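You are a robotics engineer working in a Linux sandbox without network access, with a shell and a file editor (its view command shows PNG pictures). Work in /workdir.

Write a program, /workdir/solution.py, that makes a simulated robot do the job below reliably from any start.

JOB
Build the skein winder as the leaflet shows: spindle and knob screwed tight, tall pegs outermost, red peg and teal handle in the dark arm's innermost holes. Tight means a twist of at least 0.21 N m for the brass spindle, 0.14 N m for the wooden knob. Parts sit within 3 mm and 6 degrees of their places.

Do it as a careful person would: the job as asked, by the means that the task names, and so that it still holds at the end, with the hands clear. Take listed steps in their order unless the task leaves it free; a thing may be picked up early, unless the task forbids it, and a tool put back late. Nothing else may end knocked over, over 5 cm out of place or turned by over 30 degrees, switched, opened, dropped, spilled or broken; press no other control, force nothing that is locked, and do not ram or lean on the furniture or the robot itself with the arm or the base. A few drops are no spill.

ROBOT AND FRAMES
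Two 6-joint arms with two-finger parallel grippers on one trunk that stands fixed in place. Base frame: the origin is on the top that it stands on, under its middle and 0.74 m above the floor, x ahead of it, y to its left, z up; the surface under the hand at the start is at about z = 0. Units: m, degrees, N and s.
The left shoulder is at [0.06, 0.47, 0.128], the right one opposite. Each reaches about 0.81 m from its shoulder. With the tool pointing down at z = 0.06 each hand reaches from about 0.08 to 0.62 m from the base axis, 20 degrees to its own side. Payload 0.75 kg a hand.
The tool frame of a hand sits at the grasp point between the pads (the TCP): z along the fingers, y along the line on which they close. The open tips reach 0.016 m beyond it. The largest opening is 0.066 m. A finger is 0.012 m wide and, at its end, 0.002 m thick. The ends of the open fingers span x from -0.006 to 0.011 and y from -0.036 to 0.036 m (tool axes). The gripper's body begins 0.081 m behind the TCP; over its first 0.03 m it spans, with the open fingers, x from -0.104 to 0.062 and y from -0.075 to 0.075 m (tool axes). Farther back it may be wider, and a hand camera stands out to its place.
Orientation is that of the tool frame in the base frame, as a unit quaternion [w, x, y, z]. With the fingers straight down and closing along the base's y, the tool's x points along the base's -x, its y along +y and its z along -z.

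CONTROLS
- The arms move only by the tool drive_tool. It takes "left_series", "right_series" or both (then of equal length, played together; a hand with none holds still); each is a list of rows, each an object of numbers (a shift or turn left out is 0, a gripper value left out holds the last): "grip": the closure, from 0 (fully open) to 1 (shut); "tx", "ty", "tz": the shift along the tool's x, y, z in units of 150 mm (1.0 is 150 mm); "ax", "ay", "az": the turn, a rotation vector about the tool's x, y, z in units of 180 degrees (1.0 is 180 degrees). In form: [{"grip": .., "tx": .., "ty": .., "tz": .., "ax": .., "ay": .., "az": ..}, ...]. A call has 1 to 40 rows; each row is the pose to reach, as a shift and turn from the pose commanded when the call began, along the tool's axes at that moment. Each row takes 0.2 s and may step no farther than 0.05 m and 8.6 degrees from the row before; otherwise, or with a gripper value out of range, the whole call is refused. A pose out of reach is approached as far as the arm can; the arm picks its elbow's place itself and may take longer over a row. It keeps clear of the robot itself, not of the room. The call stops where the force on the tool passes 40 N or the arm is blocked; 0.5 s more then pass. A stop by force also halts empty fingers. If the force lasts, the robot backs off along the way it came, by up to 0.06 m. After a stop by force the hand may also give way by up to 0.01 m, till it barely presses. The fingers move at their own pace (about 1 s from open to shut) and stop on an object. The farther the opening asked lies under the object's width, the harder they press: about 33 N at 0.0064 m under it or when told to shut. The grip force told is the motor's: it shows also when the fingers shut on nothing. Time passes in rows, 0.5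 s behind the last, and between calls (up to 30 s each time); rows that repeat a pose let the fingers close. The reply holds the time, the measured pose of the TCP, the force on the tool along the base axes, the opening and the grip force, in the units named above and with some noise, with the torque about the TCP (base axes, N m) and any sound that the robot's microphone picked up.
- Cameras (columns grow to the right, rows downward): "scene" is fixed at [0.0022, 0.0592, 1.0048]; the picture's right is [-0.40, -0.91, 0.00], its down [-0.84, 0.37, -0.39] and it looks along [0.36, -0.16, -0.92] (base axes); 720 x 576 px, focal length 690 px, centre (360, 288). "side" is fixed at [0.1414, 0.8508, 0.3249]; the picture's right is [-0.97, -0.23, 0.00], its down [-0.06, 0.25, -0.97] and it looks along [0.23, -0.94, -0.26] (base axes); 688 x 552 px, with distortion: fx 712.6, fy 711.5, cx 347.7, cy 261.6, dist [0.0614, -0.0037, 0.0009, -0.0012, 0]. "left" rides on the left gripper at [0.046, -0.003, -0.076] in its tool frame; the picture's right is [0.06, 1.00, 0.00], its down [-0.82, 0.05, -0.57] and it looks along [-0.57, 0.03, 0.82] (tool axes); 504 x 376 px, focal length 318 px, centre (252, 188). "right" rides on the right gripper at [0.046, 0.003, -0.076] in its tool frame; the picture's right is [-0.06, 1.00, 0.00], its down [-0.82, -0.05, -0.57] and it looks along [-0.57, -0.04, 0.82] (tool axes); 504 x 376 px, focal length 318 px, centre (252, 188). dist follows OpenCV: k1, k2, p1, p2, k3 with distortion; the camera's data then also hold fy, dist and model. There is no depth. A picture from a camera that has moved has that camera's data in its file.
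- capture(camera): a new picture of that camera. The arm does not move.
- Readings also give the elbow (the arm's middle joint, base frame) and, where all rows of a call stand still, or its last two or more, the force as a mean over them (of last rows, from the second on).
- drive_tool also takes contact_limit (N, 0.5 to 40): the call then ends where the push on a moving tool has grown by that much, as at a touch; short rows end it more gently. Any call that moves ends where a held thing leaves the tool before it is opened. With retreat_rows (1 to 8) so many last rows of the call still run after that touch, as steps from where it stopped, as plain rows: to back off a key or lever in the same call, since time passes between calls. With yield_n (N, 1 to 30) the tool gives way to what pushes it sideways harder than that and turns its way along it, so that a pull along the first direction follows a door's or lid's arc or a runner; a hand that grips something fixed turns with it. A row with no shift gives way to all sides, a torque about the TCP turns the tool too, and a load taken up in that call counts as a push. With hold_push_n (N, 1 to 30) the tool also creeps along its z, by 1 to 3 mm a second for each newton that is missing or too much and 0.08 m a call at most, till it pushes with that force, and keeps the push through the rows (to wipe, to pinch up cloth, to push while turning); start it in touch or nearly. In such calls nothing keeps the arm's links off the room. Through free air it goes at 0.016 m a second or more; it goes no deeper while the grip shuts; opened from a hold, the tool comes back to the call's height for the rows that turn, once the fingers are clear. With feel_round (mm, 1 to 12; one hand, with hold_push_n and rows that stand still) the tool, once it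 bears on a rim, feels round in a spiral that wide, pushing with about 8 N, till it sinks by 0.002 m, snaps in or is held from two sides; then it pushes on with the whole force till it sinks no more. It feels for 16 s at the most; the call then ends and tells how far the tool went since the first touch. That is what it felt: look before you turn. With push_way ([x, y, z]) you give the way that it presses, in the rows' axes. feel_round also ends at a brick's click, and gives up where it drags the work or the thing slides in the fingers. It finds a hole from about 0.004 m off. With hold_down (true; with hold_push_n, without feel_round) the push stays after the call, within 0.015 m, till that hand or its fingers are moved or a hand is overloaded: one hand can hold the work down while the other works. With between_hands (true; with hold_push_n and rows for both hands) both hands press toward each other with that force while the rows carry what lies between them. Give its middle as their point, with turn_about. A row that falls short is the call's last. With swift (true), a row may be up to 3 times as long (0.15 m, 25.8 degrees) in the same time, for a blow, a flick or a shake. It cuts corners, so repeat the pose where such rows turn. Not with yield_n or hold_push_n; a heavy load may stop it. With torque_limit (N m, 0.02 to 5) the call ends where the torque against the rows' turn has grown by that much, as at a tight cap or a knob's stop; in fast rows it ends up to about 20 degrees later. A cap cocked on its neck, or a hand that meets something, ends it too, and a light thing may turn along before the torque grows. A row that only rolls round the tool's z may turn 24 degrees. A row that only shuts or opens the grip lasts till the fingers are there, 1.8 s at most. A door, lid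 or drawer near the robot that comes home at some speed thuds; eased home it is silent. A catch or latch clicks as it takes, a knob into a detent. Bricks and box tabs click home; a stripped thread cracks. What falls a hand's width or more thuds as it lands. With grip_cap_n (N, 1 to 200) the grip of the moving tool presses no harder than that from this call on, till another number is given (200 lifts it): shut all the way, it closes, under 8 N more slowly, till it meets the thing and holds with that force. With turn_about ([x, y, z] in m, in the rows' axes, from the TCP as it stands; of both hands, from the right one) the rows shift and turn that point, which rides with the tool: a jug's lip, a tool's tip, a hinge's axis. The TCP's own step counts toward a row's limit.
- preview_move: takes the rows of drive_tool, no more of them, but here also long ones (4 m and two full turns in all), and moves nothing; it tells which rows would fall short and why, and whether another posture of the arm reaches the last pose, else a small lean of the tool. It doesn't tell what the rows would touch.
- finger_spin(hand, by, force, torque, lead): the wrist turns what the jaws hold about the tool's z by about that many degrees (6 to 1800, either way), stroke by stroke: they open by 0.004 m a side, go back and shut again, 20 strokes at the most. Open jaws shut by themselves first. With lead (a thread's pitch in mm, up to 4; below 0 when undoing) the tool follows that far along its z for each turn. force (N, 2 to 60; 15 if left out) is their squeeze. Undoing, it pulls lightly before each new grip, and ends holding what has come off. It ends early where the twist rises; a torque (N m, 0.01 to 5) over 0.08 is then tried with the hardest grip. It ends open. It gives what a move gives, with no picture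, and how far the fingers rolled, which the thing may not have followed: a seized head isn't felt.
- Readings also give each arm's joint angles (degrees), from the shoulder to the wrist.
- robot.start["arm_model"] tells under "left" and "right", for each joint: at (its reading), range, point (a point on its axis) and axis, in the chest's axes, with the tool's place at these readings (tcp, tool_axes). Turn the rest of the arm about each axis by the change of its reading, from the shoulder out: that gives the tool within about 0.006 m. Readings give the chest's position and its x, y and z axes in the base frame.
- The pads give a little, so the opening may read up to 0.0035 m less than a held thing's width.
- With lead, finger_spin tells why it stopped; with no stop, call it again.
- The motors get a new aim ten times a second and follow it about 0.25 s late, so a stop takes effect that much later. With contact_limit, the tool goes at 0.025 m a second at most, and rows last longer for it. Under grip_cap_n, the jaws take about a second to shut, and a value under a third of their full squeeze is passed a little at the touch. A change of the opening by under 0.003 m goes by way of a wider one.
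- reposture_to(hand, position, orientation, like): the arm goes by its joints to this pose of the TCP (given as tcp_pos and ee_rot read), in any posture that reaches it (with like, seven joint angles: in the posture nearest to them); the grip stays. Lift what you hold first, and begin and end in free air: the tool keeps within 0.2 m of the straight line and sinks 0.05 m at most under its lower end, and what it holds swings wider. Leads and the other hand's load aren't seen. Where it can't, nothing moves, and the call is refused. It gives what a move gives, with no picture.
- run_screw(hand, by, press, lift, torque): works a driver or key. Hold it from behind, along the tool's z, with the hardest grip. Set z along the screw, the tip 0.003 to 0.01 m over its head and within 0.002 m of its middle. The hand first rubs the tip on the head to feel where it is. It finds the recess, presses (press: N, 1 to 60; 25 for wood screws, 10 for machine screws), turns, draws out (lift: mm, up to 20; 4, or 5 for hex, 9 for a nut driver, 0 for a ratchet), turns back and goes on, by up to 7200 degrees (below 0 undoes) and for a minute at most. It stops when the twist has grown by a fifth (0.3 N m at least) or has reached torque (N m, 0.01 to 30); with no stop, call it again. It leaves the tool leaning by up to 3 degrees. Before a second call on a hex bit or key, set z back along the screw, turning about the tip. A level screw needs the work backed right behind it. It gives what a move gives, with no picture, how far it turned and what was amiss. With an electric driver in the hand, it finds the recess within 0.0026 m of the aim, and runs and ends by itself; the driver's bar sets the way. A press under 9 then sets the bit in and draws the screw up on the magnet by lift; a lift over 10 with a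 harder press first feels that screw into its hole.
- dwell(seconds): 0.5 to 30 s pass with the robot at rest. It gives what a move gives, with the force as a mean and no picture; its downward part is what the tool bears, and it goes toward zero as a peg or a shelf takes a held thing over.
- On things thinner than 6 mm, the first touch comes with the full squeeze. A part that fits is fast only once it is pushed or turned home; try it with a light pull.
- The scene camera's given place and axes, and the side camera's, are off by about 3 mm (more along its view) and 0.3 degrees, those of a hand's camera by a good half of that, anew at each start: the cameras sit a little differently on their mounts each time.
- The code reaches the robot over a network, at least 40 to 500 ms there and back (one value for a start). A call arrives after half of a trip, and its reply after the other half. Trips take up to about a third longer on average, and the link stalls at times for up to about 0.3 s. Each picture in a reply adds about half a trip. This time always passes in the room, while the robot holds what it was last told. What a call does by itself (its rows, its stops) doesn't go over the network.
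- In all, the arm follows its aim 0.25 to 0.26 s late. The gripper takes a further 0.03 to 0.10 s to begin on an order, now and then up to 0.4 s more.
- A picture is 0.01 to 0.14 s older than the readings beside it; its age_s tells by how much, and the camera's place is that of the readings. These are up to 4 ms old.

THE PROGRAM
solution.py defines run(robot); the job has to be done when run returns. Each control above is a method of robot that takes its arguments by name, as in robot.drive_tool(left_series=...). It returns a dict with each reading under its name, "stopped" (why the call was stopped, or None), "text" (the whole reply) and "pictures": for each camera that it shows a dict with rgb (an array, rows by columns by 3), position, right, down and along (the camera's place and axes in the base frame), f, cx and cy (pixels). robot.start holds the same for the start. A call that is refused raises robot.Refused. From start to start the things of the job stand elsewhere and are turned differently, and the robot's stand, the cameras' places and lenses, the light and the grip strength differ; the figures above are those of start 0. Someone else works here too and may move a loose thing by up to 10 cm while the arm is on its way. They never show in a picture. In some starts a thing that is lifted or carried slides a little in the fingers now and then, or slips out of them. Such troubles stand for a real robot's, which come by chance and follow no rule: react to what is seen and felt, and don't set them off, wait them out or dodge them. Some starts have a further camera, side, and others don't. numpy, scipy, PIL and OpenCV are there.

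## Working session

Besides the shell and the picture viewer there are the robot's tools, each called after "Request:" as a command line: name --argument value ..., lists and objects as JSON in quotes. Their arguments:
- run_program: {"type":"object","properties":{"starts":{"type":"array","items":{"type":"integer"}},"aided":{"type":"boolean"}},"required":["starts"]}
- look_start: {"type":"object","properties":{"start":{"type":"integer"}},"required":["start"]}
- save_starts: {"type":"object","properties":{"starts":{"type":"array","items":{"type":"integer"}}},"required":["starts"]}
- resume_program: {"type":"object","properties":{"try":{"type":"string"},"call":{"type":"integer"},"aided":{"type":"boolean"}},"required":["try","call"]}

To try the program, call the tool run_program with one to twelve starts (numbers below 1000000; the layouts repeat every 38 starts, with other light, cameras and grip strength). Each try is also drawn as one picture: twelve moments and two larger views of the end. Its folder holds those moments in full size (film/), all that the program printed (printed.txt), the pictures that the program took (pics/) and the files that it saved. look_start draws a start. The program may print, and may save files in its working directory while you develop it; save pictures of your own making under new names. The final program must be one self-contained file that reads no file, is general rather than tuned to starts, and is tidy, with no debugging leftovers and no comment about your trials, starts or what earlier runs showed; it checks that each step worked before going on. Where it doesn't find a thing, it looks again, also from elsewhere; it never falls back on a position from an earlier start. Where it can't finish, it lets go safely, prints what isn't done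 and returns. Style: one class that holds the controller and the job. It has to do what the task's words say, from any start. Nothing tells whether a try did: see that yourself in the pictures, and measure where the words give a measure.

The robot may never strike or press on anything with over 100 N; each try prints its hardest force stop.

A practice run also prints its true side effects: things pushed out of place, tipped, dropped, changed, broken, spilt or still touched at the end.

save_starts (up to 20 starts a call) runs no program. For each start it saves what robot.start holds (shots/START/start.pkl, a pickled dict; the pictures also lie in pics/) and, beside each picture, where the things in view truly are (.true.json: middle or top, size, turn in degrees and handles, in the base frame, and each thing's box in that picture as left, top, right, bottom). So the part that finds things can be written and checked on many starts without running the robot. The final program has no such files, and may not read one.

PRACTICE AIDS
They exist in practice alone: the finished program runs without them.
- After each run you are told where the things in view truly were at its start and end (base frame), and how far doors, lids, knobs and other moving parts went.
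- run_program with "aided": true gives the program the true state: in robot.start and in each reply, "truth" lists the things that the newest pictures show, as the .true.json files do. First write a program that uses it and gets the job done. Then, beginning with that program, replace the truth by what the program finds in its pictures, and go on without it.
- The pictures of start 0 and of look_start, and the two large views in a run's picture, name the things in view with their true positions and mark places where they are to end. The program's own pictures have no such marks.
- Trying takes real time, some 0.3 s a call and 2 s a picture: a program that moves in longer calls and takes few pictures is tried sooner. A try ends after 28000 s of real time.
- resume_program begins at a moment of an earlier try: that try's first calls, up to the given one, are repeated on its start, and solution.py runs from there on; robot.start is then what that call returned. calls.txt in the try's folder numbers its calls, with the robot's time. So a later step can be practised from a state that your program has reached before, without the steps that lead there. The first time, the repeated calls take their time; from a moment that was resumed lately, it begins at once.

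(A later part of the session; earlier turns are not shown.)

```bash
cd /workdir; cat src/c_find.py src/d_move.py
```

```text
    # ------------------------------------------------------------ finding things anew

    def covered(self, view, names):
        """The pixels that these parts fill."""
        mask, others = np.zeros(view.blind.shape, np.uint8), self.others_in(view)
        for name in names:
            cloud = SHAPES[name].cloud
            seen = apply(others[name], cloud if SHAPES[name].profile is not None
                         else np.vstack([cloud, cloud * [1, 1, 0]]))
            seen = seen[seen[:, 2] > 0.02]
            if len(seen):
                cv2.fillConvexPoly(mask, cv2.convexHull(project(view, seen).round().astype(np.int32)), 1)
        return cv2.dilate(mask, np.ones((3, 3)))

    def free_colour(self, view, name):
        """Where the part's colour shows and no other known part accounts for it.

        The board has the colour of the tall pegs, so a lost one is sought there last."""
        on_board = name not in (*BARS, *TALL_PEGS) or name in TALL_PEGS and name in self.elusive
        known = [other for other in self.parts() if other != name and not (other == "board" and on_board)]
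        return self.colour_map(view, SHAPES[name].colour) * (1 - self.covered(view, known))

    def strange(self, view, name):
        """Where the picture shows neither the table nor another known part."""
        known = [other for other in self.parts() if other != name]
        return (1 - self.colour_map(view, "table")) * (1 - self.covered(view, known))

    def large_guesses(self, view, name, floor):
        """The likeliest poses of a bar, the board or the leaflet, by colour inside and none around."""
        shape, camera, sheet = SHAPES[name], inv(self.pose(view.camera)), name == "leaflet"
        match = cv2.GaussianBlur(self.free_colour(view, name), (0, 0), 3 if sheet else 1)
        places = grid((*TABLE[0], floor), (*TABLE[1], floor), 0.012 if sheet else 0.006)
        if not sheet:
            middle = project(view, apply(camera, places + [0, 0, shape.top]))
            places = places[sample(cv2.dilate(match, np.ones((5, 5))), np.clip(middle[:, None], -9, 9999))[:, 0] > 0.4]
        core, found = shape.core[::len(shape.core) // 30 + 1], []
        for yaw in np.arange(-9, 10, 3) * DEG if sheet else np.arange(-90, 90, 3) * DEG:
            rest = turn("z", yaw) @ shape.rests[0]
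            points = apply(camera, places)[:, None] + apply(rest, np.vstack([core, shape.halo])) @ camera[:3, :3].T
            if len(places):
                values = sample(match, np.clip(project(view, points), -9, 9999), 0.1)
                score = values[:, :len(core)].mean(1) - values[:, len(core):].mean(1)
                found += [(score[k], frame(places[k]) @ rest) for k in np.argsort(-score)[:30]]
        guesses = []
        for score, pose in sorted(found, key=lambda item: -item[0]):
            if score > 0.1 and all(np.linalg.norm((pose - other)[:3, 3]) > 0.025 for other in guesses):
                guesses.append(pose)
        return guesses[:10] * 4 if sheet else guesses[:4] * 2

    def small_guesses(self, view, name):
        """Poses in which a small part might rest, at the likeliest spots of its colour."""
        shape, camera = SHAPES[name], self.pose(view.camera)
        match, middle = self.free_colour(view, name), shape.core.mean(0)
        size = max(shape.side, shape.top / 6) * view.focal / camera[2, 3]
        if name == "knob":
            darker = cv2.morphologyEx(view.tone[..., 0], cv2.MORPH_BLACKHAT, np.ones((int(3 * size) | 1,) * 2))
            match = match * np.clip(darker / 0.3, 0, 1)
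        around = np.maximum(match, self.strange(view, name))
        spots = cv2.GaussianBlur(match, (0, 0), 0.5 * size) - cv2.GaussianBlur(around, (0, 0), 1.8 * size)
        pixels = peaks(spots, 40, int(3 * size) | 1)
        places = back_project(view, camera, pixels, middle[2])
        inside = ((places[:, :2] > TABLE[0]) & (places[:, :2] < TABLE[1])).all(1)
        guesses = []
        for pixel in pixels[inside][:5 if name == "knob" else 3]:
            for rest in shape.rests:
                for yaw in np.arange(0, 360, 360 if abs(rest[2, 2]) > 0.9 else 30) * DEG:
                    pose = turn("z", yaw) @ rest
                    centre = apply(pose, middle)
                    floor = self.floor_at(back_project(view, camera, pixel[None], centre[2] + 0.018)[0])
                    place = back_project(view, camera, pixel[None], centre[2] + floor)[0]
                    guesses.append(shift(*(place - centre)[:2], floor) @ pose)
        return guesses

    def floor_at(self, point):
        if "board" not in self.parts():
            return 0.0
        x, y, _ = np.abs(apply(inv(self.pose("board")), point))
        return SHAPES["board"].top if x < SHAPES["board"].end and y < SHAPES["board"].side else 0.0

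    def may_have_rolled(self, name):
        """Whether this is a loose bar that has been handled, so that it may lie on any of its faces."""
        return name in BARS and name in self.last_seen and name not in self.built

    def footprint(self, name):
        """The pose that a bar would have if it lay the right way up where it lies."""
        pose = self.pose(name)
        return pose @ inv(max(SHAPES[name].faces, key=lambda face: face[2, :3] @ pose[2, :3]))

    def seek(self, view, name, floor=0.0):
        """The best fit of a part that may rest anywhere in the picture, or None."""
        shape = SHAPES[name]
        large = shape.profile is None
        camera, motion = self.locate(view.camera)
        others, best = self.others_in(view), None
        match = self.free_colour(view, name) if large else self.strange(view, name)
        guesses = self.large_guesses(view, name, floor) if large else self.small_guesses(view, name)
        stocked = name in self.nodes and self.nodes[name].parent == "board"
        loose = self.known(name) and self.nodes[name].parent is None
        if self.may_have_rolled(name):
            guesses = [self.footprint(name)] * loose + guesses[:4]
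            guesses = [pose @ face for pose in guesses for face in shape.faces]
        elif stocked or loose and not large:
            guesses.insert(0, self.pose(name))
        for count, pose in enumerate(guesses):
            if large and name in self.nodes and self.pose(name)[:3, 0] @ pose[:3, 0] < 0:
                pose = pose @ turn("z", np.pi)
            about = frame(apply(pose, shape.core.mean(0)))
            reach = max(3, 0.08 * shape.top / MM)
            sigma = spread((6, 6, 0.1), (0.05, 0.05, 2)) if large else spread((reach, reach, 0.2), (0.3, 0.3, 12))
            if name == "leaflet":
                sigma = spread((8, 8, 3), (0.5, 2, 2))
            if self.may_have_rolled(name) and np.sort(apply(pose, shape.box.points)[:, 2])[3] > 0.002:
                about, sigma = about @ turn("z", heading(pose[:3, 0])), spread((7, 6, 7), (2, 4, 2))
            change, shake = adjoint(inv(pose) @ about) * sigma, adjoint(inv(pose)) @ motion
            fit = self.fit(view, name, inv(camera) @ pose, change @ change.T + shake @ self.covariance @ shake.T,
                           others)
            if fit is None or fit.share < 0.4:
                continue
            body = shape.box.points if self.may_have_rolled(name) else shape.cloud
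            hull = cv2.convexHull(project(view, apply(fit.pose, body)).round().astype(np.int32))
            inside = cv2.fillConvexPoly(np.zeros(match.shape, np.uint8), hull, 1)
            ring = cv2.dilate(inside, np.ones((11, 11))) > cv2.dilate(inside, np.ones((3, 3)))
            likeness = min(1, 0.3 + fit.colour) * (1 - 0.8 * match[ring].mean())
            fit.merit = fit.edges * (fit.edges ** 3 if name == "leaflet" else likeness)
            fit.merit *= 0.8 ** sum(np.linalg.norm((about - spot)[:2, 3]) < 0.015 for spot in self.mirages[name])
            self.noted(view, name, fit)
            if fit.merit > (best.merit if best else GOOD_FIT - 0.05):
                best, fit.guess, fit.about, fit.sigma = fit, pose, about, sigma
                fit.parent = "board" if stocked and count == 0 else None
        return best

    def find(self, view, name):
        """Enters a part anew if the picture shows it anywhere; a bar may also have fallen on something."""
        fit = self.seek(view, name)
        for floor in (0.01, 0.022) if self.may_have_rolled(name) else ():
            merit = fit.merit if fit else 0
            if merit < 0.7 and (propped := self.seek(view, name, floor)) and propped.merit > merit + 0.08:
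                fit = propped
        if fit:
            self.add(name, fit.parent, inv(self.pose(fit.parent)) @ fit.guess, np.zeros(6))
            self.nodes[name].lost = False
            self.loosen(name, fit.about, fit.sigma * [2, 2, 1, 1, 1, 1])
            self.fuse(view.camera, name, fit)
        return bool(fit)

    def find_slipped(self, view, name):
        """Tracks a held part that has swung about the pads or slid between them; tells whether it is seen."""
        node, pads = self.nodes[name], shift(z=0.008)
        best = GOOD_FIT + 0.1, node.local
        for node.local in [pads @ turn("y", swing) @ inv(pads) @ node.local for swing in np.arange(-48, 49, 6) * DEG]:
            fit = self.refit(view, name, 2)
            if fit and fit.score > best[0]:
                best = fit.score, node.local
        node.local = best[1]
        self.shake(name, 2)
        return any(self.track(view, name, boldness) for boldness in (2, 4, 8, 16))

    def lose(self, name):
        """The part is not where it was thought to be; what looked like it there counts less from now on."""
        self.nodes[name].lost = True
        self.mirages[name].append(frame(self.middle_of(name)))

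    def middle_of(self, name):
        return apply(self.pose(name), SHAPES[name].core.mean(0))

    def find_winder(self, view):
        """Finds the winder by its uppermost bar, if it is not where it was."""
        top = [name for name in self.built if name in BARS][-1]
        if view.seen.get(top) is not False:
            return
        was, self.nodes["foot"].lost = self.pose(top), True
        fit = self.seek(view, top, was[2, 3])
        self.nodes["foot"].lost = False
        if fit:
            now = self.pose(view.camera) @ fit.pose
            spun = turn("z", heading(now[:3, 0]) - heading(was[:3, 0]))
            if "pale arm" in self.built and np.linalg.norm((now - was)[:2, 3]) < 0.015:
                self.add("pale arm", "spindle", spun @ self.nodes["pale arm"].local, spread(0.3, (1, 1, 2)))
                spun = np.eye(4)
            moved = shift(*now[:2, 3]) @ spun @ shift(*-was[:2, 3])
            self.add("foot", None, moved @ self.pose("foot"), spread((4, 4, 0.1), (0.05, 0.05, 2)))
            view.seen = self.take_in(view)

    def stock_board(self, view):
        """Enters the washers and tall pegs, which stand at the board's two ends."""
        white, seen = self.colour_map(view, "white", 1), inv(self.pose(view.camera)) @ self.pose("board")
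        washers = np.array(list(WASHERS.values())) * MM
        ends = [sample(white, project(view, apply(seen, washers * [way, 1, 1] + [0, 0.008, 0.003]))).sum()
                for way in (1, -1)]
        if ends[1] > ends[0]:
            self.add("board", None, self.pose("board") @ turn("z", np.pi), spread((4, 4, 0.1), (0.05, 0.05, 1)))
        for name, place in {**WASHERS, **TALL_PEGS}.items():
            self.add(name, "board", frame(np.array(place) * MM), spread(0.5, 0.5))

    def find_all(self, view):
        """Searches a picture for every thing whose place is not known; tells which are still missing."""
        for name in ("leaflet", "board") + BARS[::-1] + tuple(WASHERS) + tuple(TALL_PEGS) + SMALL_PARTS:
            new = name not in self.nodes
            if name not in (*WASHERS, *TALL_PEGS) if new else self.nodes[name].lost:
                if self.find(view, name) and new and name == "board":
                    self.stock_board(view)

    def map_clutter(self, view):
        """Points on the things that are no part of the job: each as tall as the scene picture allows."""
        grey = cv2.GaussianBlur(view.tone[..., 0], (0, 0), 1.2)
        marked = (cv2.morphologyEx(grey, cv2.MORPH_GRADIENT, np.ones((3, 3))) > 0.09)
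        marked = (marked | (self.colour_map(view, "table") < 0.3)).astype(np.uint8)
        pixels = np.argwhere(view.blind)
        robot = pixels[back_project(view, self.pose("scene"), pixels[:, ::-1], 0)[:, 0] < BACK_OF_TABLE]
        explained = self.covered(view, self.parts())
        explained[tuple(robot.T)] = 1
        marked[cv2.dilate(explained, np.ones((13, 13))) > 0] = 0
        for operation, size in ((cv2.MORPH_CLOSE, 21), (cv2.MORPH_OPEN, 13)):
            marked = cv2.morphologyEx(marked, operation, cv2.getStructuringElement(cv2.MORPH_ELLIPSE, (size, size)))
        points = grid((0.1, -0.56, 0), (0.74, 0.56, 0), 0.012)[:, None] + np.outer(np.arange(10) * 0.02, [0, 0, 1])
        pixels = np.clip(project(view, apply(inv(self.pose("scene")), points)), 0, view.size - 1)
        filled = np.logical_and.accumulate(sample(marked, pixels) > 0, 1)
        self.clutter = points[filled & (points[..., 2] < np.where(points[..., 0] > BACK_OF_TABLE, 0.19, 0.07))]
    # ------------------------------------------------------------ moving

    def tool(self, hand):
        return self.pose(hand + " tool")

    def joints_for(self, hand, tool):
        """The true joint angles at which the tool has this pose."""
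        return arm_joints(inv(self.pose(hand + " base")) @ tool @ inv(self.nodes[hand + " tool"].local))

    def digest(self, hand, reply, aim):
        """Takes in a reply.  The downward push is read from the shoulder's torque, less its friction.

        After a stop the robot has made the measured pose its commanded one."""
        arm, self.reply = self.arms[hand], reply
        before = arm.reading
        for side in HANDS:
            self.read(side)
        moved = twist_of(inv(before) @ arm.reading)
        self.drift(hand, np.linalg.norm(moved[:3]) + 0.1 * np.linalg.norm(moved[3:]))
        wrist, force = arm_frames(arm.joints)[4][:3, 3], np.array(reply[hand + "_ft_force"])
        lever = np.hypot(*wrist[:2])
        arm.push = force[2] - (force[:2] @ wrist[:2] * wrist[2] / lever + SHOULDER_FRICTION) / lever
        self.halted = reply["stopped"] or "out of reach" in reply["text"] and "it is out of reach"
        if self.halted:
            aim, arm.way = arm.reading, np.zeros(6)
        arm.aim = aim
        if arm.holds and arm.opening < arm.held_width - 0.007:
            name, arm.holds = arm.holds, None
            self.attach(name, None)
            self.nodes[name].lost, self.last_seen[name] = True, self.middle_of(name)
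            raise Setback(f"the {name} is not in the hand")

    def drive(self, hand, aims, step=0.035, rest=0, grip=None, **options):
        """Drives through commanded poses in short rows; tells whether it got through."""
        arm = self.arms[hand]
        rows = []
        for start, end in itertools.pairwise([arm.aim, *aims]):
            way = twist_of(inv(start) @ end)
            count = int(max(np.linalg.norm(way[:3]) / step, np.linalg.norm(way[3:]) / (8 * DEG))) + 1
            rows += [blend(start, end, (k + 1) / count) for k in range(count)]
        rows += rows[-1:] * rest
        while rows:
            twists = [twist_of(inv(arm.aim) @ row) for row in rows[:40]]
            count = next((k for k, twist in enumerate(twists) if np.linalg.norm(twist[3:]) > 2.6), len(twists))
            series = [dict(zip(("tx", "ty", "tz", "ax", "ay", "az"), (twist / ROW_UNITS).tolist()),
                           **({} if grip is None else {"grip": grip})) for twist in twists[:count]]
            self.digest(hand, self.robot.drive_tool(**{hand + "_series": series}, **options), rows[count - 1])
            if self.halted:
                return False
            rows = rows[count:]
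        return True

    def follow(self, hand, path, kick=0.4, gain=1.0, **options):
        """Takes the true tool along a path of joint angles, allowing for the joints' friction."""
        arm = self.arms[hand]
        last = self.joints_for(hand, self.tool(hand))
        aim, aims = arm_joints(inv(frame(SHOULDER[hand])) @ arm.aim), []
        for joints in path:
            change = wrap(joints - last)
            way = np.where(np.abs(change) > 0.03 * DEG, np.sign(change), arm.way)
            aim = aim + gain * change + (way - arm.way) * DEAD_BAND * kick
            aim[2] = max(aim[2], 16 * DEG)
            arm.way, last = way, joints
            aims.append(frame(SHOULDER[hand]) @ arm_frames(aim)[-1])
        return self.drive(hand, aims, **options)

    def line(self, hand, goal, step=0.02, **options):
        """Moves the tool straight to a pose."""
        start = self.tool(hand)
        way = twist_of(inv(start) @ goal)
        count = int(max(np.linalg.norm(way[:3]) / step, np.linalg.norm(way[3:]) / (5 * DEG))) + 1
        return self.follow(hand, [self.joints_for(hand, blend(start, goal, (k + 1) / count)) for k in range(count)],
                           **options)

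    def settle(self, hand, goal, point=(0, 0, 0), within=0.5 * MM, height=1.5 * MM, tries=10):
        """Corrects the tool until a point that it carries is where it would be at the goal."""
        for attempt in range(tries + 1):
            tool = self.tool(hand)
            miss = apply(goal, point) - apply(tool, point)
            askew = np.linalg.norm(twist_of(inv(tool) @ goal)[3:])
            if np.hypot(*miss[:2]) < within and abs(miss[2]) < height and askew < within / MM * 1.2 * DEG:
                return True
            if attempt < tries:
                self.follow(hand, [self.joints_for(hand, goal)], kick=0.33 * 0.9 ** attempt)
        return False

    def turns_to(self, hand, goal, point):
        """Turns of four joints that take a carried point to its place at the goal, and how far each moves it.

        Waist and wrist see to the sideways miss and the heading, the shoulder to the height."""
        tool = self.tool(hand)
        spot = apply(tool, point)
        twists = self.locate(hand)[1][:, self.nodes[hand + " joints"].rows]
        effects = np.vstack([twists[:3] + np.cross(twists[3:].T, spot).T, twists[5] * 0.04])
        miss = np.r_[apply(goal, point) - spot, twist_of(goal @ inv(tool))[5] * 0.04]
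        levers = np.linalg.norm(effects, axis=0)
        third = max((4, 3, 2), key=lambda k: abs(np.linalg.det(effects[:, [0, 1, k, 5]])) / levers[k] * (k + 4))
        turns = np.zeros(6)
        turns[[0, 1, third, 5]] = np.linalg.solve(effects[:, [0, 1, third, 5]], miss)
        return turns, np.abs(turns) * levers

    def trim(self, hand, goal, point, within=0.45 * MM, tries=8):
        """Sets waist and wrist so that the shoulder alone, which spoils no aim, can finish the move."""
        for _ in range(tries):
            turns, ways = self.turns_to(hand, goal, point)
            wanted = (ways > within) & (np.arange(6) != 1)
            joints = self.joints_for(hand, self.tool(hand)) + turns * wanted
            if not wanted.any() or not self.follow(hand, [joints], kick=0.1, gain=0.8):
                return

    def dip(self, hand, distance, step=0.004):
        """Lowers the command by the shoulder alone."""
        arm = self.arms[hand]
        aim = arm_joints(inv(frame(SHOULDER[hand])) @ arm.aim)
        aim[1] += distance / np.hypot(*(arm.reading[:3, 3] - SHOULDER[hand])[:2])
        arm.way = np.where(np.arange(6) == 1, float(distance > 0), arm.way)
        self.drive(hand, [frame(SHOULDER[hand]) @ arm_frames(aim)[-1]], step=step)

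    def bear(self, hand, force):
        """Presses down with about this force; a little below zero takes the weight off."""
        for _ in range(int(4 + abs(force) / 5)):
            missing = force - self.arms[hand].push
            if abs(missing) < 1.8:
                return
            self.dip(hand, np.clip(missing / STIFFNESS, -0.008, 0.004))

    def set_fingers(self, hand, opening):
        grip = float(np.clip(1 - opening / FULL_OPENING, 0, 1))
        self.drive(hand, [self.arms[hand].aim], rest=1, grip=grip)

    # ------------------------------------------------------------ keeping clear

    def things(self, skip):
        """Points on the furniture and on all parts but these."""
        return np.vstack([self.fixtures, self.clutter]
                         + [apply(self.pose(name), SHAPES[name].cloud) for name in self.parts() if name not in skip])

    def body_of(self, hand, tool):
        """Points on the hand and its forearm at a tool pose."""
        wrist = self.pose(hand + " base") @ arm_frames(self.joints_for(hand, tool))[3]
        return np.vstack([apply(wrist, FOREARM_CLOUD), apply(tool, HAND_CLOUD)])

    def obstacles(self, hand, skip=()):
        """Points on everything that this hand and its load must not touch; an idle hand can make way."""
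        other, points = OTHER[hand], self.things({*skip, self.arms[hand].holds})
        busy = self.arms[other].holds or self.arms[other].steadies
        return np.vstack([points, self.body_of(other, self.tool(other))]) if busy else points

    def reach(self, hand, tool):
        """The joint angles for a tool pose, or None if the arm cannot take it with room to spare."""
        joints, (low, high) = self.joints_for(hand, tool), JOINT_RANGE + self.nodes[hand + " joints"].local
        return None if (joints < low).any() or (joints > high).any() or self.elbow_out(hand, joints) else joints

    @staticmethod
    def elbow_out(hand, joints):
        """Whether the upper arm leans out over the side of the table."""
        return np.sin(joints[1]) * np.sin(joints[0]) * np.sign(SHOULDER[hand][1]) > 0.22

    def clearance(self, tool, opening, points, load=None):
        """The room around the hand; the fingers and the load, given as (shape, pose in the tool), need less."""
        local = apply(inv(tool), points)
        local = local[((local - [0, 0, -0.07]) ** 2).sum(1) < 0.26 ** 2]
        palm = apply(tool, np.vstack([piece.points for piece in PALM]))
        room = [0.06, palm[:, 2].min(), palm[:, 1].min() - TABLE[0][1] + 0.01]
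        if len(local):
            room += [distance_to(piece, local) for piece in PALM]
            room += [distance_to(piece, local - [0, side * opening / 2, 0]) + 0.008
                     for side in FINGERS for piece in FINGERS[side]]
        if load:
            shape, place = load
            body = apply(tool @ place, shape.box.points)
            room += [distance_to(shape.box, apply(inv(tool @ place), points)) + 0.008, body[:, 1].min() - TABLE[0][1]]
        return min(room)

    def forearm_room(self, hand, joints, points):
        """The room around the forearm at these joint angles."""
        x, y, z = apply(inv(self.pose(hand + " base") @ arm_frames(joints)[3]), points).T
        return np.sqrt((x - np.clip(x, -FOREARM, 0)) ** 2 + y ** 2 + z ** 2).min() - FOREARM_RADIUS

    def load_of(self, hand):
        name = self.arms[hand].holds
        return name and (SHAPES[name], self.nodes[name].local)

    def lowest(self, hand, tool):
        """The height of the lowest point of the fingers and their load."""
        load = self.load_of(hand)
        below = [apply(tool @ load[1], load[0].box.points)[:, 2].min()] if load else []
        return min([*apply(tool, TIP_EDGE)[:, 2], *below])

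    def raised(self, hand, tool, rise):
        """The tool lifted, and drawn in or let out as far as the arm's reach demands."""
        outward = np.r_[(tool[:3, 3] - SHOULDER[hand])[:2], 0]
        outward /= np.linalg.norm(outward)
        for move in sorted(np.arange(-0.16, 0.17, 0.02), key=abs):
            pose = frame(outward * move + [0, 0, rise]) @ tool
            if self.reach(hand, pose) is not None:
                return pose
        return shift(z=rise) @ tool

    def route(self, hand, goal, rises, swing):
        """Joint angles for the legs up, across and down; swing pushes the middle of the way outward."""
        start = self.tool(hand)
        tops = [self.raised(hand, pose, rise) for pose, rise in zip((start, goal), rises)]
        up, down = ([self.joints_for(hand, blend(low, top, share))
                     for share in np.linspace(0, 1, int(np.ceil(rise / 0.025)) + 1)]
                    for low, top, rise in zip((start, goal), tops, rises))
        first, last = up[-1], down[-1]
        shares = np.linspace(0, 1, int(np.max(np.abs(last - first) * [0.5, 0.5, 0.4, 0.2, 0.2, 0.2]) / 0.025) + 3)
        across = [first + (last - first) * s + swing * np.sin(np.pi * s) * np.array([0, 1, -1.3, 0, 0.3, 0])
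                  for s in shares[1:]]
        bounds = np.vstack([up[0], down[0], JOINT_RANGE + self.nodes[hand + " joints"].local])
        return [[np.clip(joints, bounds.min(0), bounds.max(0)) for joints in leg]
                for leg in (up[1:], across, down[::-1] if rises[1] else [])]

    def plan_way(self, hand, goal, openings):
        """The lowest way to a pose in free air that keeps well clear of everything, with the openings on its legs."""
        points = np.vstack([self.things([self.arms[hand].holds]), self.body_of(OTHER[hand], self.tool(OTHER[hand]))])
        base, ends, load = self.pose(hand + " base"), (self.tool(hand), goal), self.load_of(hand)

        def shortfall(joints, opening):
            tool = base @ arm_frames(joints)[-1]
            room = min(self.clearance(tool, opening, points, load), self.lowest(hand, tool) + 0.008,
                       self.forearm_room(hand, joints, points))
            return max(AMPLE_ROOM - room, 0.03 * self.elbow_out(hand, joints)) ** 2

        best, floors = None, [self.lowest(hand, pose) for pose in ends]
        for level, swing in itertools.product(min(floors) + np.arange(0, 0.25, 0.03), (0, 0.25, -0.25)):
            legs = self.route(hand, goal, [max(level - floor, 0) for floor in floors], swing)
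            up, across, down = (sum(shortfall(joints, opening) for joints in leg)
                                for leg, opening in zip(legs, openings))
            cost = across + 0.1 * (up + down)
            if best is None or cost < 0.9 * best[0]:
                best = cost, legs, across
            if across < (2 * MM) ** 2:
                break
        if best[2] > 0.012 ** 2: self.step_note("way %.0f" % (best[2] ** 0.5 / MM), hand, None)
        return best[1]

    def travel(self, hand, goal, opening=FULL_OPENING):
        """Takes the tool to a pose in free air; an empty hand sets its fingers once it has risen."""
        arm = self.arms[hand]
        opening = arm.opening if arm.holds else opening
        for _ in range(3):
            up, across, down = self.plan_way(hand, goal, (arm.opening, opening, opening))
            legs = [(up + across, None), (down, None)]
            if not arm.holds and abs(opening - arm.opening) > 0.003:
                legs[:1] = (up, None), (across, 1 - opening / FULL_OPENING)
            if all(self.follow(hand, leg, rest=1, grip=grip) for leg, grip in legs if leg):
                self.settle(hand, goal, within=3 * MM, height=4 * MM, tries=2)
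                return
            if self.reply["stopped"]:
                break
        raise Setback(f"the {hand} arm was stopped on its way: {self.halted}")

    def park(self, hand):
        goal = pointing(SHOULDER[hand] + [0.2, 0.03, 0.14], 0)
        if np.linalg.norm((self.tool(hand) - goal)[:3, 3]) > 0.03:
            self.travel(hand, goal)

    def park_both(self):
        for hand in HANDS:
            self.park(hand)

    def view_from(self, hand, point, distance, swivel=0.0, lean=10 * DEG):
        """Takes a picture of a point from about this distance, with the wrist turned about this way."""
        outward, points, best = heading(point - SHOULDER[hand]), self.obstacles(hand), None
        ray = np.array([-0.36, 0, 0.93])
        for yaw, tilt, more in itertools.product(np.arange(-120, 121, 30) * DEG, np.arange(-15, 61, 15) * DEG,
                                                 (0, 0.05, 0.1, 0.17)):
            cost = abs(yaw - swivel) * 0.5 + abs(tilt - lean) + 6 * more
            tool = pointing(point, outward + yaw, tilt) @ frame(-ray * (distance + more) - LENS[hand])
            if (best is None or cost < best[0]) and self.reach(hand, tool) is not None:
                room = min(self.clearance(tool, FULL_OPENING, points, self.load_of(hand)), self.lowest(hand, tool))
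                if min(room, self.forearm_room(hand, self.joints_for(hand, tool), points)) > AMPLE_ROOM:
                    best = cost, tool
        if best is None:
            return None
        self.travel(hand, best[1])
        return self.look(hand)
```

```bash
cd /workdir; sed -n 1,290p src/e_skill.py
```

```text
    # ------------------------------------------------------------ picking

    def stance(self, hand, tool, opening, points, load=None, steepness=0.45):
        """The cost of working at a tool pose and of rising from it, infinite if that cannot be done."""
        leeway = 0.008 if self.arms[hand].holds else 0
        upright = tool[2, 2] < -steepness and apply(tool, TIP_EDGE)[:, 2].min() > -leeway
        joints = self.reach(hand, tool) if upright else None
        if joints is None or self.reach(hand, shift(z=0.055 if load else 0.025) @ tool) is None:
            return np.inf
        poses = [tool, shift(z=0.04) @ tool] + [tool @ shift(z=-0.028)] * bool(tool[2, 2] > -0.9)
        room = min(self.forearm_room(hand, joints, points),
                   *(self.clearance(pose, opening, points, load) for pose in poses))
        if room < 0.006 - leeway:
            return np.inf
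        return (3 * max(0, 1 - room / AMPLE_ROOM) ** 2 + 0.25 * abs(joints[5]) + 0.2 * abs(joints[3])
                + 2 * max(0, 0.6 - joints[4]) + 4 * max(0, 1 - joints[2]) + 0.5 * (1 + tool[2, 2]))

    def spins(self, hand, name, pose, hold, points, opening, carried):
        """The turns that leave a part looking the same, as (cost, angle): the one that suits the arm best first."""
        angles = np.arange(0, 360, 15) * DEG
        if name in BARS or name in WASHERS and self.nodes[name].parent == "board" and not carried:
            angles = np.add.outer((0, np.pi), (0,) if name in BARS else np.arange(-30, 31, 15) * DEG).ravel()
        elif abs(pose[2, 2]) < 0.7:
            angles = heading(pose[2]) - heading(hold[:3, 1]) + np.array([-1, 1]) * np.pi / 2
        load = (SHAPES[name], inv(hold)) if carried else None
        stiff = 0.4 * (carried and name in PEGS)
        return sorted((self.stance(hand, pose @ turn("z", angle) @ hold, opening, points, load)
                       + stiff * abs(np.sin(angle)), angle) for angle in angles)

    def spins_for(self, hand, step):
        """The turns of the held part at its place, the best first."""
        name, points = step.part, self.obstacles(hand, self.bed_of(step))
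        return self.spins(hand, name, self.pose(step.on) @ step.place, inv(self.nodes[name].local), points,
                          2 * SHAPES[name].side + NARROW_GAP, True)

    def holder_of(self, name):
        return next((hand for hand in HANDS if self.nodes[name].parent == hand + " tool"), None)

    def target(self, step):
        """Where the part is to end, also if what bears it is not in place yet."""
        bearer = next((other for other in self.steps if other.part == step.on and step.on not in self.built), None)
        return (self.target(bearer) if bearer else self.pose(step.on)) @ step.place

    def plan_pick(self, step):
        """The hand, grasp (in the part's frame) and opening that suit both picking the part up and putting it in."""
        name, target = step.part, self.target(step)
        if hand := self.holder_of(name):
            return SimpleNamespace(cost=self.spins_for(hand, step)[0][0], hand=hand, grasp=None)
        best, width, parent = SimpleNamespace(cost=np.inf), 2 * SHAPES[name].side, self.nodes[name].parent
        from_above = step.on and (name == "knob" or name == "spindle" and parent == step.on)
        droops = name in TALL_PEGS and self.pose(name)[2, 2] < 0.7
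        for hand in HANDS:
            here = self.obstacles(hand, [name, *(self.bed_of(step) if parent in self.built else [])])
            there = self.obstacles(hand, [name, *self.bed_of(step)])
            holds = enumerate(holds_on(name)[:1 if from_above else None])
            for gap, (kind, (cost, hold)) in itertools.product((WIDE_GAP, NARROW_GAP), holds):
                cost += 1.5 * (gap == NARROW_GAP) + max(self.tries[name, hand, kind] - 1, 0)
                cost += 5 * (droops and hold[2, 3] > 0.08)
                if cost < best.cost:
                    pick, spin = self.spins(hand, name, self.pose(name), hold, here, width + gap, False)[0]
                    cost += pick
                if cost < best.cost:
                    cost += self.spins(hand, name, target, hold, there, width + NARROW_GAP, True)[0][0]
                if cost < best.cost:
                    best = SimpleNamespace(cost=cost, hand=hand, kind=kind, grasp=turn("z", spin) @ hold,
                                           opening=width + gap)
        return best

    def confirm(self, hand, name):
        """Makes sure by a picture that a part is where the plan has it."""
        view = self.look(hand)
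        if not view.seen.get(name) and not self.track(view, name, 3):
            if not self.holder_of(name):
                self.lose(name)
            raise Setback(f"the {name} is not where it was")
        self.last_seen[name] = self.middle_of(name)

    def close_in(self, hand, goal, stages):
        """Brings the open fingers toward a grasp, along the tool's axis."""
        for away in stages:
            self.line(hand, goal @ shift(z=-away), step=0.006)
            self.settle(hand, goal @ shift(z=-away), within=2 * MM, height=1.5 * MM + away / 4, tries=3)

    def close_on(self, hand, goal, stages):
        self.close_in(hand, goal, stages)
        self.trim(hand, shift(z=(self.tool(hand) - goal)[2, 3]) @ goal, [0, 0, 0.008])
        self.set_fingers(hand, 0)

    def grip(self, name, plan):
        hand, grasp = plan.hand, plan.grasp
        self.tries[name, hand, plan.kind] += 1
        if not self.holder_of(name):
            self.park(OTHER[hand])
        back = self.pose(name) @ grasp @ shift(z=-0.055)
        if self.reach(hand, back) is None or self.clearance(back, FULL_OPENING, self.obstacles(hand)) < 0.012:
            back = self.raised(hand, self.pose(name) @ grasp, 0.04)
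        self.travel(hand, back)
        self.confirm(hand, name)
        self.set_fingers(hand, plan.opening)
        self.close_in(hand, self.pose(name) @ grasp, (0.028,))
        self.confirm(hand, name)
        self.close_on(hand, self.pose(name) @ grasp, (0.012, 0))
        self.take_hold(hand, name, grasp)

    def take_hold(self, hand, name, grasp):
        """The shut fingers have centred the part and squared it to themselves."""
        arm = self.arms[hand]
        if not -0.0075 < arm.opening - width_in(name, grasp) < 0.003:
            self.shake(name, 3)
            raise Setback(f"the fingers missed the {name}")
        arm.holds, arm.held_width = name, arm.opening
        self.attach(name, hand + " tool")
        node = self.nodes[name]
        across = node.local[:3, :3] @ grasp[:3, 1]
        node.local = screw(np.r_[0, 0, 0, np.cross(across, [0, 1, 0])]) @ node.local
        node.local = shift(y=-apply(node.local, grasp[:3, 3])[1]) @ node.local
        self.loosen(name, self.tool(hand), spread((0.4, 0.15, 0.5), (0.4, 0.6, 0.3)), keep=(1, 0, 1, 0, 1, 0))

    def lift(self, hand, height):
        """Raises the hand, straight up as far as the arm allows."""
        start = self.tool(hand)
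        poses = [self.raised(hand, start, rise) for rise in np.linspace(0, height, int(height / 0.008) + 2)[1:]]
        self.follow(hand, [self.joints_for(hand, pose) for pose in poses], step=0.01, rest=1)

    # ------------------------------------------------------------ turning a bar over

    def wrong_way_up(self, name):
        hand = self.holder_of(name)
        return self.pose(name)[:3, 2] @ (-self.tool(hand)[:3, 2] if hand else [0, 0, 1]) < 0.6

    def first_grasps(self, name, holds):
        """The ways to get a bar off the table by whatever face is up, as (cost, hand, grasp)."""
        if hand := self.holder_of(name):
            return [(0, hand, inv(self.nodes[name].local))]
        face, points = inv(self.pose(name)) @ self.footprint(name), self.things([name])
        grasps = [face @ shift(along) @ hold for hold in holds for along in (0, -0.07 * np.sign(hold[0, 3]))]
        return [(self.stance(hand, self.pose(name) @ grasp, width_in(name, grasp) + WIDE_GAP, points), hand, grasp)
                for hand in HANDS for grasp in grasps]

    def plan_handover(self, name):
        """Plans for the giving and the taking hand, whose tools meet leaning equally toward each other."""
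        holds = [turn("z", spin) @ hold for spin in (0, np.pi) for _, hold in holds_on(name)[-5:]]
        best, points = (np.inf, None, None), self.things([name])
        for (pick, hand, first), second in itertools.product(self.first_grasps(name, holds), holds):
            if pick > best[0] or first[:3, 2] @ second[:3, 2] < -0.9 or abs(first[0, 3] - second[0, 3]) < 0.03:
                continue
            give, take = (SimpleNamespace(hand=side, grasp=grasp, kind=None, opening=width_in(name, grasp) + WIDE_GAP)
                          for side, grasp in ((hand, first), (OTHER[hand], second)))
            axes = [(first + second)[:3, 2], (second - first)[:3, 2]]
            attitude = Rotation.align_vectors([(0, 0, -1), (0, np.sign(SHOULDER[hand][1]), 0)], axes)[0].as_matrix()
            for spot in itertools.product((0.2, 0.28), (0,), (0.28, 0.34)):
                meeting = frame(spot, attitude) @ frame(-(first + second)[:3, 3] / 2)
                load = SHAPES[name], inv(first)
                cost = pick + self.stance(hand, meeting @ first, give.opening, points, load, steepness=0)
                if cost < best[0]:
                    beside = np.vstack([points, self.body_of(hand, meeting @ first)])
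                    cost += self.stance(take.hand, meeting @ second, take.opening, beside, steepness=0)
                if cost < best[0]:
                    best, give.meeting = (cost, give, take), meeting
        if np.isinf(best[0]):
            raise Setback(f"the {name} cannot be turned over")
        return best[1:]

    def turn_over(self, name):
        """Passes a bar that is the wrong way up to the other hand, which takes it by its top."""
        give, take = self.plan_handover(name)
        self.step_note("handover %s %s %s" % (give.hand, twist_of(give.grasp).round(2), twist_of(take.grasp).round(2)), "left", None)
        if not self.holder_of(name):
            self.grip(name, give)
            self.lift(give.hand, 0.035)
            self.look(give.hand)
        self.park(take.hand)
        self.travel(give.hand, give.meeting @ give.grasp)
        try:
            self.grip(name, take)
        finally:
            hand = give.hand if self.arms[take.hand].holds else take.hand
            self.arms[hand].holds = None
            self.set_fingers(hand, FULL_OPENING)
            self.line(hand, self.tool(hand) @ shift(z=-0.06), step=0.01)
            self.park(hand)
        self.look(take.hand)

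    # ------------------------------------------------------------ placing

    def goal_for(self, step, lift=0.0, aside=(0, 0)):
        """The tool pose that puts the held part so far above its place."""
        return self.pose(step.on) @ shift(*aside, lift) @ step.place @ step.spin @ inv(self.nodes[step.part].local)

    def height_of(self, step):
        return (self.pose(step.part) - self.pose(step.on) @ step.place)[2, 3]

    def carry(self, hand, step):
        """Brings the held part over its place, turned as suits the arm."""
        if not self.arms[OTHER[hand]].steadies:
            cost, spin = self.spins_for(hand, step)[0]
            if np.isinf(cost):
                raise Setback(f"there is no room for the {step.part}")
            step.spin = turn("z", spin)
        self.travel(hand, self.goal_for(step, step.gate + 0.03))

    def bed_of(self, step):
        """The parts that the hand may come close to in this step."""
        return [name for name in self.built if name not in PEGS and step.on]

    def sink(self, hand, step, force, spot, lowest):
        """Lowers the held part to a height or until it bears with this force; keeps it on aim while it is free."""
        arm = self.arms[hand]
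        for count in range(30):
            height = self.height_of(step)
            if count == 0 or height > step.gate + 0.002 and abs(arm.push) < TOUCH and step.on:
                self.trim(hand, self.goal_for(step, min(height, step.gate), spot), self.nodes[step.part].local[:3, 3])
            if arm.push > force and count or self.height_of(step) < lowest + MM:
                return
            if height > step.gate - 0.003 or arm.push > TOUCH or step.part in PEGS:
                self.dip(hand, 0.002 if abs(arm.push) < TOUCH else 0.003)
            else:
                self.line(hand, shift(z=-0.004) @ self.tool(hand), step=0.002, kick=0)

    def sits(self, step, height):
        """Whether the part is upright at its place and at most so far above it."""
        name = step.part
        pose, place = self.pose(name), self.pose(step.on) @ step.place
        aside, tilt = 1.5 if name == "knob" else 3.5, 9
        if name in PEGS:
            aside, tilt = (10, 9) if self.holder_of(name) else (3.5, 6)
        return (-0.005 < self.height_of(step) < height and np.hypot(*(pose - place)[:2, 3]) < aside * MM
                and pose[:3, 2] @ place[:3, 2] > np.cos(tilt * DEG))

    def peek(self, hand, step):
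        """Looks at the spindle from one side, as the pale arm in the hand hides it from straight above."""
        points, arm = self.obstacles(hand, self.bed_of(step)), self.arms[hand]
        above = self.goal_for(step, step.gate + 0.025)
        sides = [pose for y in (-0.04, 0.04) if self.reach(hand, pose := above @ shift(-0.02, y)) is not None]
        self.line(hand, max(sides, key=lambda pose: self.clearance(pose, arm.opening, points, self.load_of(hand)),
                            default=above))
        seen = self.sight_joint(hand, step)
        self.line(hand, self.goal_for(step, step.gate + 0.025))
        return seen

    def poise(self, hand, step):
        """The tool pose just over the place.  A peg leans back by as much as the shoulder will tip it going down."""
        if step.part not in PEGS:
            return self.goal_for(step, step.gate + 0.008)
        goal = self.goal_for(step, step.gate + 0.011)
        pin = (goal @ self.nodes[step.part].local)[:3, 3]
        out = (pin - SHOULDER[hand]) * [1, 1, 0]
        return screw(np.r_[pin, np.cross(out, [0, 0, step.gate + 0.007]) / (out @ out)]) @ frame(-pin) @ goal

    def align(self, hand, step):
        """Brings a held peg that sticks in its hole into line with the hole."""
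        self.line(hand, self.goal_for(step, self.height_of(step)), step=0.002)

    def hover(self, hand, step):
        """Holds the part just over its place, by pictures of both."""
        if self.height_of(step) < step.gate + 0.005:
            self.bear(hand, SLACK)
            self.lift(hand, step.gate + 0.018 - self.height_of(step))
        peeked = step.part == "pale arm" and self.peek(hand, step)
        if not peeked and self.sight_joint(hand, step) is False:
            raise Setback("the winder is not where it was")
        self.line(hand, self.poise(hand, step), step=0.004)
        if not self.sight_joint(hand, step, 0.1 if peeked else 1) and step.on and not peeked:
            raise Setback("the winder cannot be seen")
        self.step_note("hover", hand, step)

    def seat(self, hand, step):
        """Lowers the held part into its place; where it bears on a rim, tries again and then the spots around."""
        name = step.part
        for attempt, spot in enumerate(SEARCH):
            entered = self.height_of(step) < step.gate - 0.004
            if entered and name in PEGS:
                self.align(hand, step)
            if not entered or attempt % (5 if name in WASHERS else 3) == 0:
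                self.hover(hand, step)
            self.sink(hand, step, min(5 + attempt, 10), spot, 0.001 if name in PEGS and step.on else -0.006)
            self.step_note("sunk", hand, step)
            if step.on is None:
                return
            if self.arms[hand].push > 1.5:
                self.bear(hand, 1.5)
            self.sight_joint(hand, step)
            self.step_note("seen", hand, step)
            if self.sits(step, step.snug + attempt * MM * (0.6 if name in WASHERS else 0.4 * (name in BARS))):
                return
        raise Setback(f"the {name} does not go in")

    def sight_joint(self, hand, step, boldness=1.0):
        """Takes a picture of the held part and of the work under it: True if that is seen, False if it is missing."""
```

```bash
cd /workdir; sed -n 291,541p src/e_skill.py
```

```text
        if step.on:
            self.shake(step.on, 1.5 if step.part in PEGS else boldness)
        view = self.look(hand)
        if view.seen.get(step.part) is False and not self.find_slipped(view, step.part):
            if step.on and self.height_of(step) > step.gate + 0.015:
                raise Setback(f"the {step.part} has slipped in the fingers")
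        bars = [name for name in self.built[::-1] if name in BARS and step.on]
        if any(view.seen.get(name) or self.track(view, name, 4 * boldness) for name in bars):
            return True
        return False if False in map(view.seen.get, bars) else None

    def step_note(self, *a):
        pass

    def let_go(self, hand, step):
        """Takes the weight off the held part and opens the fingers as far as there is room."""
        name, width = step.part, 2 * SHAPES[step.part].side
        if name not in PEGS or step.on is None:
            self.bear(hand, SLACK)
        tool, points = self.tool(hand), self.obstacles(hand, self.bed_of(step))
        gap = next((gap for gap in (0.03, WIDE_GAP) if self.clearance(tool, width + gap, points) > 0.012), NARROW_GAP)
        self.attach(name, step.on)
        self.arms[hand].holds = None
        self.set_fingers(hand, width + gap)

    def release(self, hand, step):
        """Leaves the held part at its place and checks by a picture how it sits."""
        name = step.part
        self.let_go(hand, step)
        if step.on:
            sunk = self.height_of(step) if name in TIGHT else 0
            tilt = 4 if name in WASHERS or name in PEGS else 1
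            self.add(name, step.on, shift(z=sunk) @ step.place @ step.spin, spread((0.5, 0.5, 2), (tilt, tilt, 0.5)))
        else:
            place = self.pose(name) @ inv(step.place @ step.spin)
            self.add(name, None, shift(*place[:2, 3]) @ turn("z", heading(place[:3, 0])) @ step.place @ step.spin,
                     np.zeros(6))
        self.shake(name)
        top = apply(self.pose(name), SHAPES[name].cloud)[:, 2].max()
        if self.tool(hand)[2, 2] > -0.9:
            self.line(hand, self.tool(hand) @ shift(z=-0.025), step=0.008)
        self.lift(hand, max(top + 0.012 - self.lowest(hand, self.tool(hand)), 0.035))
        self.confirm(hand, name)
        self.step_note("released", hand, step)
        if step.on and not self.sits(step, step.play):
            raise Setback(f"the {name} does not sit as it should")

    # ------------------------------------------------------------ steadying

    def press_poses(self, inserting):
        """The ways to hold the winder's arms down, as (cost, part, spot on it, turn of the tool).

        A peg is pressed from straight above, or at most from outside: a push from the side would cock it."""
        yaws, origin = heading(self.pose("pale arm")[:3, 0]) + np.arange(0, 360, 22.5) * DEG, np.zeros(3)
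        spots = [(0, 0.075, (0, 25, 45, 60)), (1.5 if inserting else -1.5, 0.038, (0, 10))]
        for name, (cost, radius, leans), side in itertools.product(("pale arm", "dark arm"), spots, (-1, 1)):
            for yaw, lean in itertools.product(yaws, leans):
                yield cost, name, (side * radius, 0, SHAPES[name].top), pointing(origin, yaw, lean * DEG)
        for name in TALL_PEGS.keys() & self.built if inserting else ():
            top, outward = np.array([0, 0, SHAPES[name].top]), heading((self.pose(name) - self.pose("spindle"))[:3, 3])
            inner = top - 0.002 * (inv(self.pose(name)) @ turn("z", outward))[:3, 0]
            for yaw in yaws:
                yield 1, name, top, pointing(origin, yaw)
            for side, lean in itertools.product((-1, 1), (15 * DEG, 30 * DEG)):
                yield 3 + lean, name, inner, pointing(origin, outward + side * np.pi / 2) @ turn("x", -side * lean)

    def over(self, press, height):
        """The tool pose so far over the spot to press on."""
        return frame(apply(self.pose(press.part), press.spot) + [0, 0, height]) @ press.attitude @ shift(z=-FINGER_TIP)

    def workings(self, hand, step):
        """The ways in which the hand can put its peg in, as (cost, turn of the peg, points that the arm fills)."""
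        if step is None:
            yield 0, None, cKDTree(self.body_of(hand, self.tool(hand)))
        for cost, spin in self.spins_for(hand, step) if step else []:
            if np.isfinite(cost):
                step.spin = turn("z", spin)
                body = [self.body_of(hand, self.goal_for(step, lift)) for lift in (0, 0.04)]
                yield cost, step.spin, cKDTree(np.vstack(body))

    def plan_press(self, hand, step, poses):
        """The one of these ways to press that keeps farthest from the pegs and the other hand; or None."""
        workings, options = list(self.workings(OTHER[hand], step)), []
        pegs = {name: apply(self.pose(name), SHAPES[name].cloud) for name in PEGS if name in self.built}
        if step:
            pegs[step.part] = apply(self.pose(step.on) @ step.place, SHAPES[step.part].cloud)
        points = self.obstacles(hand, [*BARS, *pegs])
        for cost, name, spot, attitude in poses:
            press = SimpleNamespace(part=name, spot=spot, attitude=attitude)
            goal, others = self.over(press, 0.004), np.vstack([self.fixtures, *(pegs[n] for n in pegs if n != name)])
            cost += self.stance(hand, goal, PRESS_OPENING, points)
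            if np.isinf(cost):
                continue
            room = min(self.clearance(shift(z=rise) @ goal, PRESS_OPENING, others) for rise in (-0.006, 0.04, 0.08))
            body = self.body_of(hand, goal)
            for more, spin, tree in workings if room > 0.02 else ():
                gap = min(tree.query(body, distance_upper_bound=0.07)[0].min(), 0.07)
                if gap > (0.028 if len(pegs) > 1 else 0.045):
                    total = cost + more + 80 * (0.07 - gap) + 100 * max(AMPLE_ROOM - room, 0)
                    options.append(SimpleNamespace(**vars(press), spin=spin, cost=total, gap=gap, room=room))
        return min(options, key=lambda option: option.cost, default=None)

    def steady(self, hand, step=None, poses=None):
        """Presses on the winder's arms, or on a tall peg that is in, while the other hand puts a peg in.

        Left to themselves the arms tip at a touch, spring back and rattle their pegs out."""
        self.park(OTHER[hand])
        press = self.plan_press(hand, step, poses or self.press_poses(step is not None))
        if press is None:
            self.step_note("steady NONE", hand, None)
            return False
        if step:
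            step.spin = press.spin
        self.step_note("steady %s %s %.0f c%.1f g%.0f r%.0f l%.0f" % (hand[0], press.part[:2] + press.part[-1], press.spot[0] / MM, press.cost, press.gap / MM, press.room / MM, np.arccos(-press.attitude[2, 2]) / DEG), hand, None)
        self.travel(hand, self.over(press, 0.035), PRESS_OPENING)
        self.press(hand, press)
        self.look(hand)
        return True

    def press(self, hand, press):
        """Bears on the spot under the fingertips, which tips the winder's arms as far as they go."""
        arm = self.arms[hand]
        arm.steadies, press.height = press, apply(self.pose(press.part), press.spot)[2]
        for height in (0.014, 0.006):
            self.shake(press.part)
            if press.part in PEGS:
                self.loosen(press.part, self.pose(press.part), spread(0, (1.5, 1.5, 0)))
            if self.look(hand).seen.get(press.part) is False and press.part in PEGS and height > 0.01:
                raise Setback(f"the {press.part} is not where it was")
            self.line(hand, self.over(press, height), step=0.004)
        self.trim(hand, self.over(press, 0), [0, 0, FINGER_TIP], within=0.8 * MM)
        toward = apply(inv(self.pose("spindle")) @ self.pose(press.part), press.spot) * [1, 1, 0]
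        lever = np.linalg.norm(toward)
        for _ in range(25):
            depth = press.height - self.lowest(hand, self.tool(hand))
            if depth > 0.018:
                raise Setback(f"the {press.part} is not under the fingers")
            if depth > -0.003 and arm.push > PRESS_MOMENT / lever + 3 * (depth < 0.03 * lever):
                break
            self.dip(hand, 0.003 if depth < 0 or lever < 0.1 else 0.002, step=0.002)
        self.tip_arms(np.cross([0, 0, (1.8 + 20 * lever) * DEG], toward) / lever)
        self.step_note("pressed d%.1f P%.1f" % (depth / MM, arm.push), hand, None)

    def tip_arms(self, tilt):
        spun = turn("z", heading(self.nodes["pale arm"].local[:3, 0]))
        self.add("pale arm", "spindle", screw(np.r_[0, 0, 0.041, tilt]) @ spun, spread(0.4, 1))

    def rocking(self):
        """Whether the winder moves between two pictures."""
        first = self.view_of("scene", self.robot.capture(camera="scene")["pictures"]["scene"])
        self.robot.dwell(seconds=0.5)
        second = self.view_of("scene", self.robot.capture(camera="scene")["pictures"]["scene"])
        change = cv2.GaussianBlur(first.tone - second.tone, (0, 0), 1.5)
        change = np.abs(change - np.median(change, (0, 1))).max(2)
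        winder = (self.covered(second, self.built) > 0) & (second.blind == 0)
        self.step_note("stir %.3f" % np.percentile(change[winder], 98), "left", None)
        return winder.any() and np.percentile(change[winder], 98) > 0.055

    def let_up(self, hand):
        """Eases the fingers off the winder.  A peg under them is first drawn upright, so that it does not snap back."""
        arm, press = self.arms[hand], self.arms[hand].steadies
        if press.part in PEGS and arm.push > 1 and press.height - self.lowest(hand, self.tool(hand)) < 0.016:
            self.shake(press.part)
            self.look(hand)
            tips = apply(self.tool(hand), [0, 0, FINGER_TIP])
            upright = shift(*(self.pose(press.part)[:3, 3] - tips)[:2]) @ self.tool(hand)
            self.step_note("upright %s" % ((upright - self.tool(hand))[:2, 3] / MM).round(1), hand, None)
            self.trim(hand, upright, [0, 0, FINGER_TIP], within=2.5 * MM, tries=4)
        for _ in range(6):
            if self.lowest(hand, self.tool(hand)) < press.height + 0.009:
                self.dip(hand, -0.012, step=0.001)
        self.tip_arms(np.zeros(3))
        arm.steadies = None
        self.lift(hand, 0.03)

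    def calm(self):
        """Takes the steadying hand off the winder and brings its arms to rest; tells whether they were rocking."""
        for attempt in range(4):
            for hand in HANDS:
                if self.arms[hand].steadies:
                    self.park(OTHER[hand])
                    self.let_up(hand)
            if attempt == 3 or not set(PEGS) & set(self.built) or not self.rocking():
                return attempt > 0
            self.find_winder(self.look("scene"))
            any(self.steady(hand) for hand in HANDS if not self.arms[hand].holds)

    def right_peg(self, name):
        """Presses on a peg that sticks askew in its hole and draws it upright; pulling on it would lift the winder."""
        top, middle = np.array([0, 0, SHAPES[name].top]), self.middle_of(name)
        poses = [(0, name, top, pointing((0, 0, 0), yaw)) for yaw in np.arange(0, 360, 22.5) * DEG]
        any(self.steady(hand, None, poses) for hand in self.nearest_hands(middle) if not self.arms[hand].holds)
        self.calm()

    # ------------------------------------------------------------ screwing

    def roll(self, hand, angle, step, rest=0, **options):
        """Turns the last joint alone; tells whether it got through."""
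        count = int(abs(angle) / (150 * DEG)) + 1
        shares = np.pad(np.linspace(0, angle / count, int(abs(angle) / count / step) + 2)[1:], (0, rest), "edge")
        for _ in range(count):
            reply = self.robot.drive_tool(**{hand + "_series": [{"az": share / np.pi} for share in shares]}, **options)
            self.digest(hand, reply, self.arms[hand].aim @ turn("z", angle / count))
            if self.halted:
                return False
        return True

    def regrip(self, hand, step):
        """Lets go of a part that stands in its thread, winds the wrist back and grips the part again."""
        name, arm = step.part, self.arms[hand]
        self.let_go(hand, step)
        self.add(name, step.on, step.place @ shift(z=self.height_of(step)), spread((0.3, 0.3, 1), 0.3))
        self.line(hand, shift(z=0.012) @ self.tool(hand))
        self.roll(hand, -ROLL_SPAN - arm.joints[5], 22 * DEG)
        self.shake(step.on)
        self.look(hand)
        grasp = frame(self.pose(name)[:3, 3]) @ turn("z", heading(-self.tool(hand)[:3, 0])) @ holds_on(name)[0][1]
        self.close_on(hand, grasp, (0,))
        arm.holds = name
        self.attach(name, hand + " tool")
        self.step_note("regripped", hand, step)

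    def screw_home(self, hand, step):
        """Runs the held part down its thread, stroke by stroke, and tightens it; tells whether it got tight."""
        arm = self.arms[hand]
        for _ in range(14):
            self.bear(hand, 5)
            stopped = not self.roll(hand, ROLL_SPAN - arm.joints[5], 8 * DEG, torque_limit=0.1)
            self.regrip(hand, step)
            if stopped:
                if self.tighten(hand, TIGHT[step.part] + 0.11):
                    return True
                self.regrip(hand, step)
        return False

    def tighten(self, hand, twist):
        """Turns on in small steps, bearing down so that the foot cannot turn along, until the twist is reached."""
        felt, lags = [0], []
        for count in range(25):
            if count % 5 == 0:
                self.bear(hand, 18 + 0.4 * count)
            self.roll(hand, 4 * DEG, 2 * DEG, rest=4)
            felt.append(self.reply[hand + "_ft_torque"][2])
            lags.append("%.2f/%.1f" % (felt[-1], (arm_joints(inv(frame(SHOULDER[hand])) @ self.arms[hand].aim)[5] - self.arms[hand].joints[5]) / DEG))
            if min(felt[-2:]) > twist:
                break
        self.step_note("tight %s" % " ".join(lags), hand, None)
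        self.report(f"the {self.arms[hand].holds} took a twist of {min(felt[-2:]):.2f} N m")
        self.roll(hand, -twist_of(inv(self.arms[hand].reading) @ self.arms[hand].aim)[5], 2 * DEG)
        return min(felt[-2:]) > twist
```

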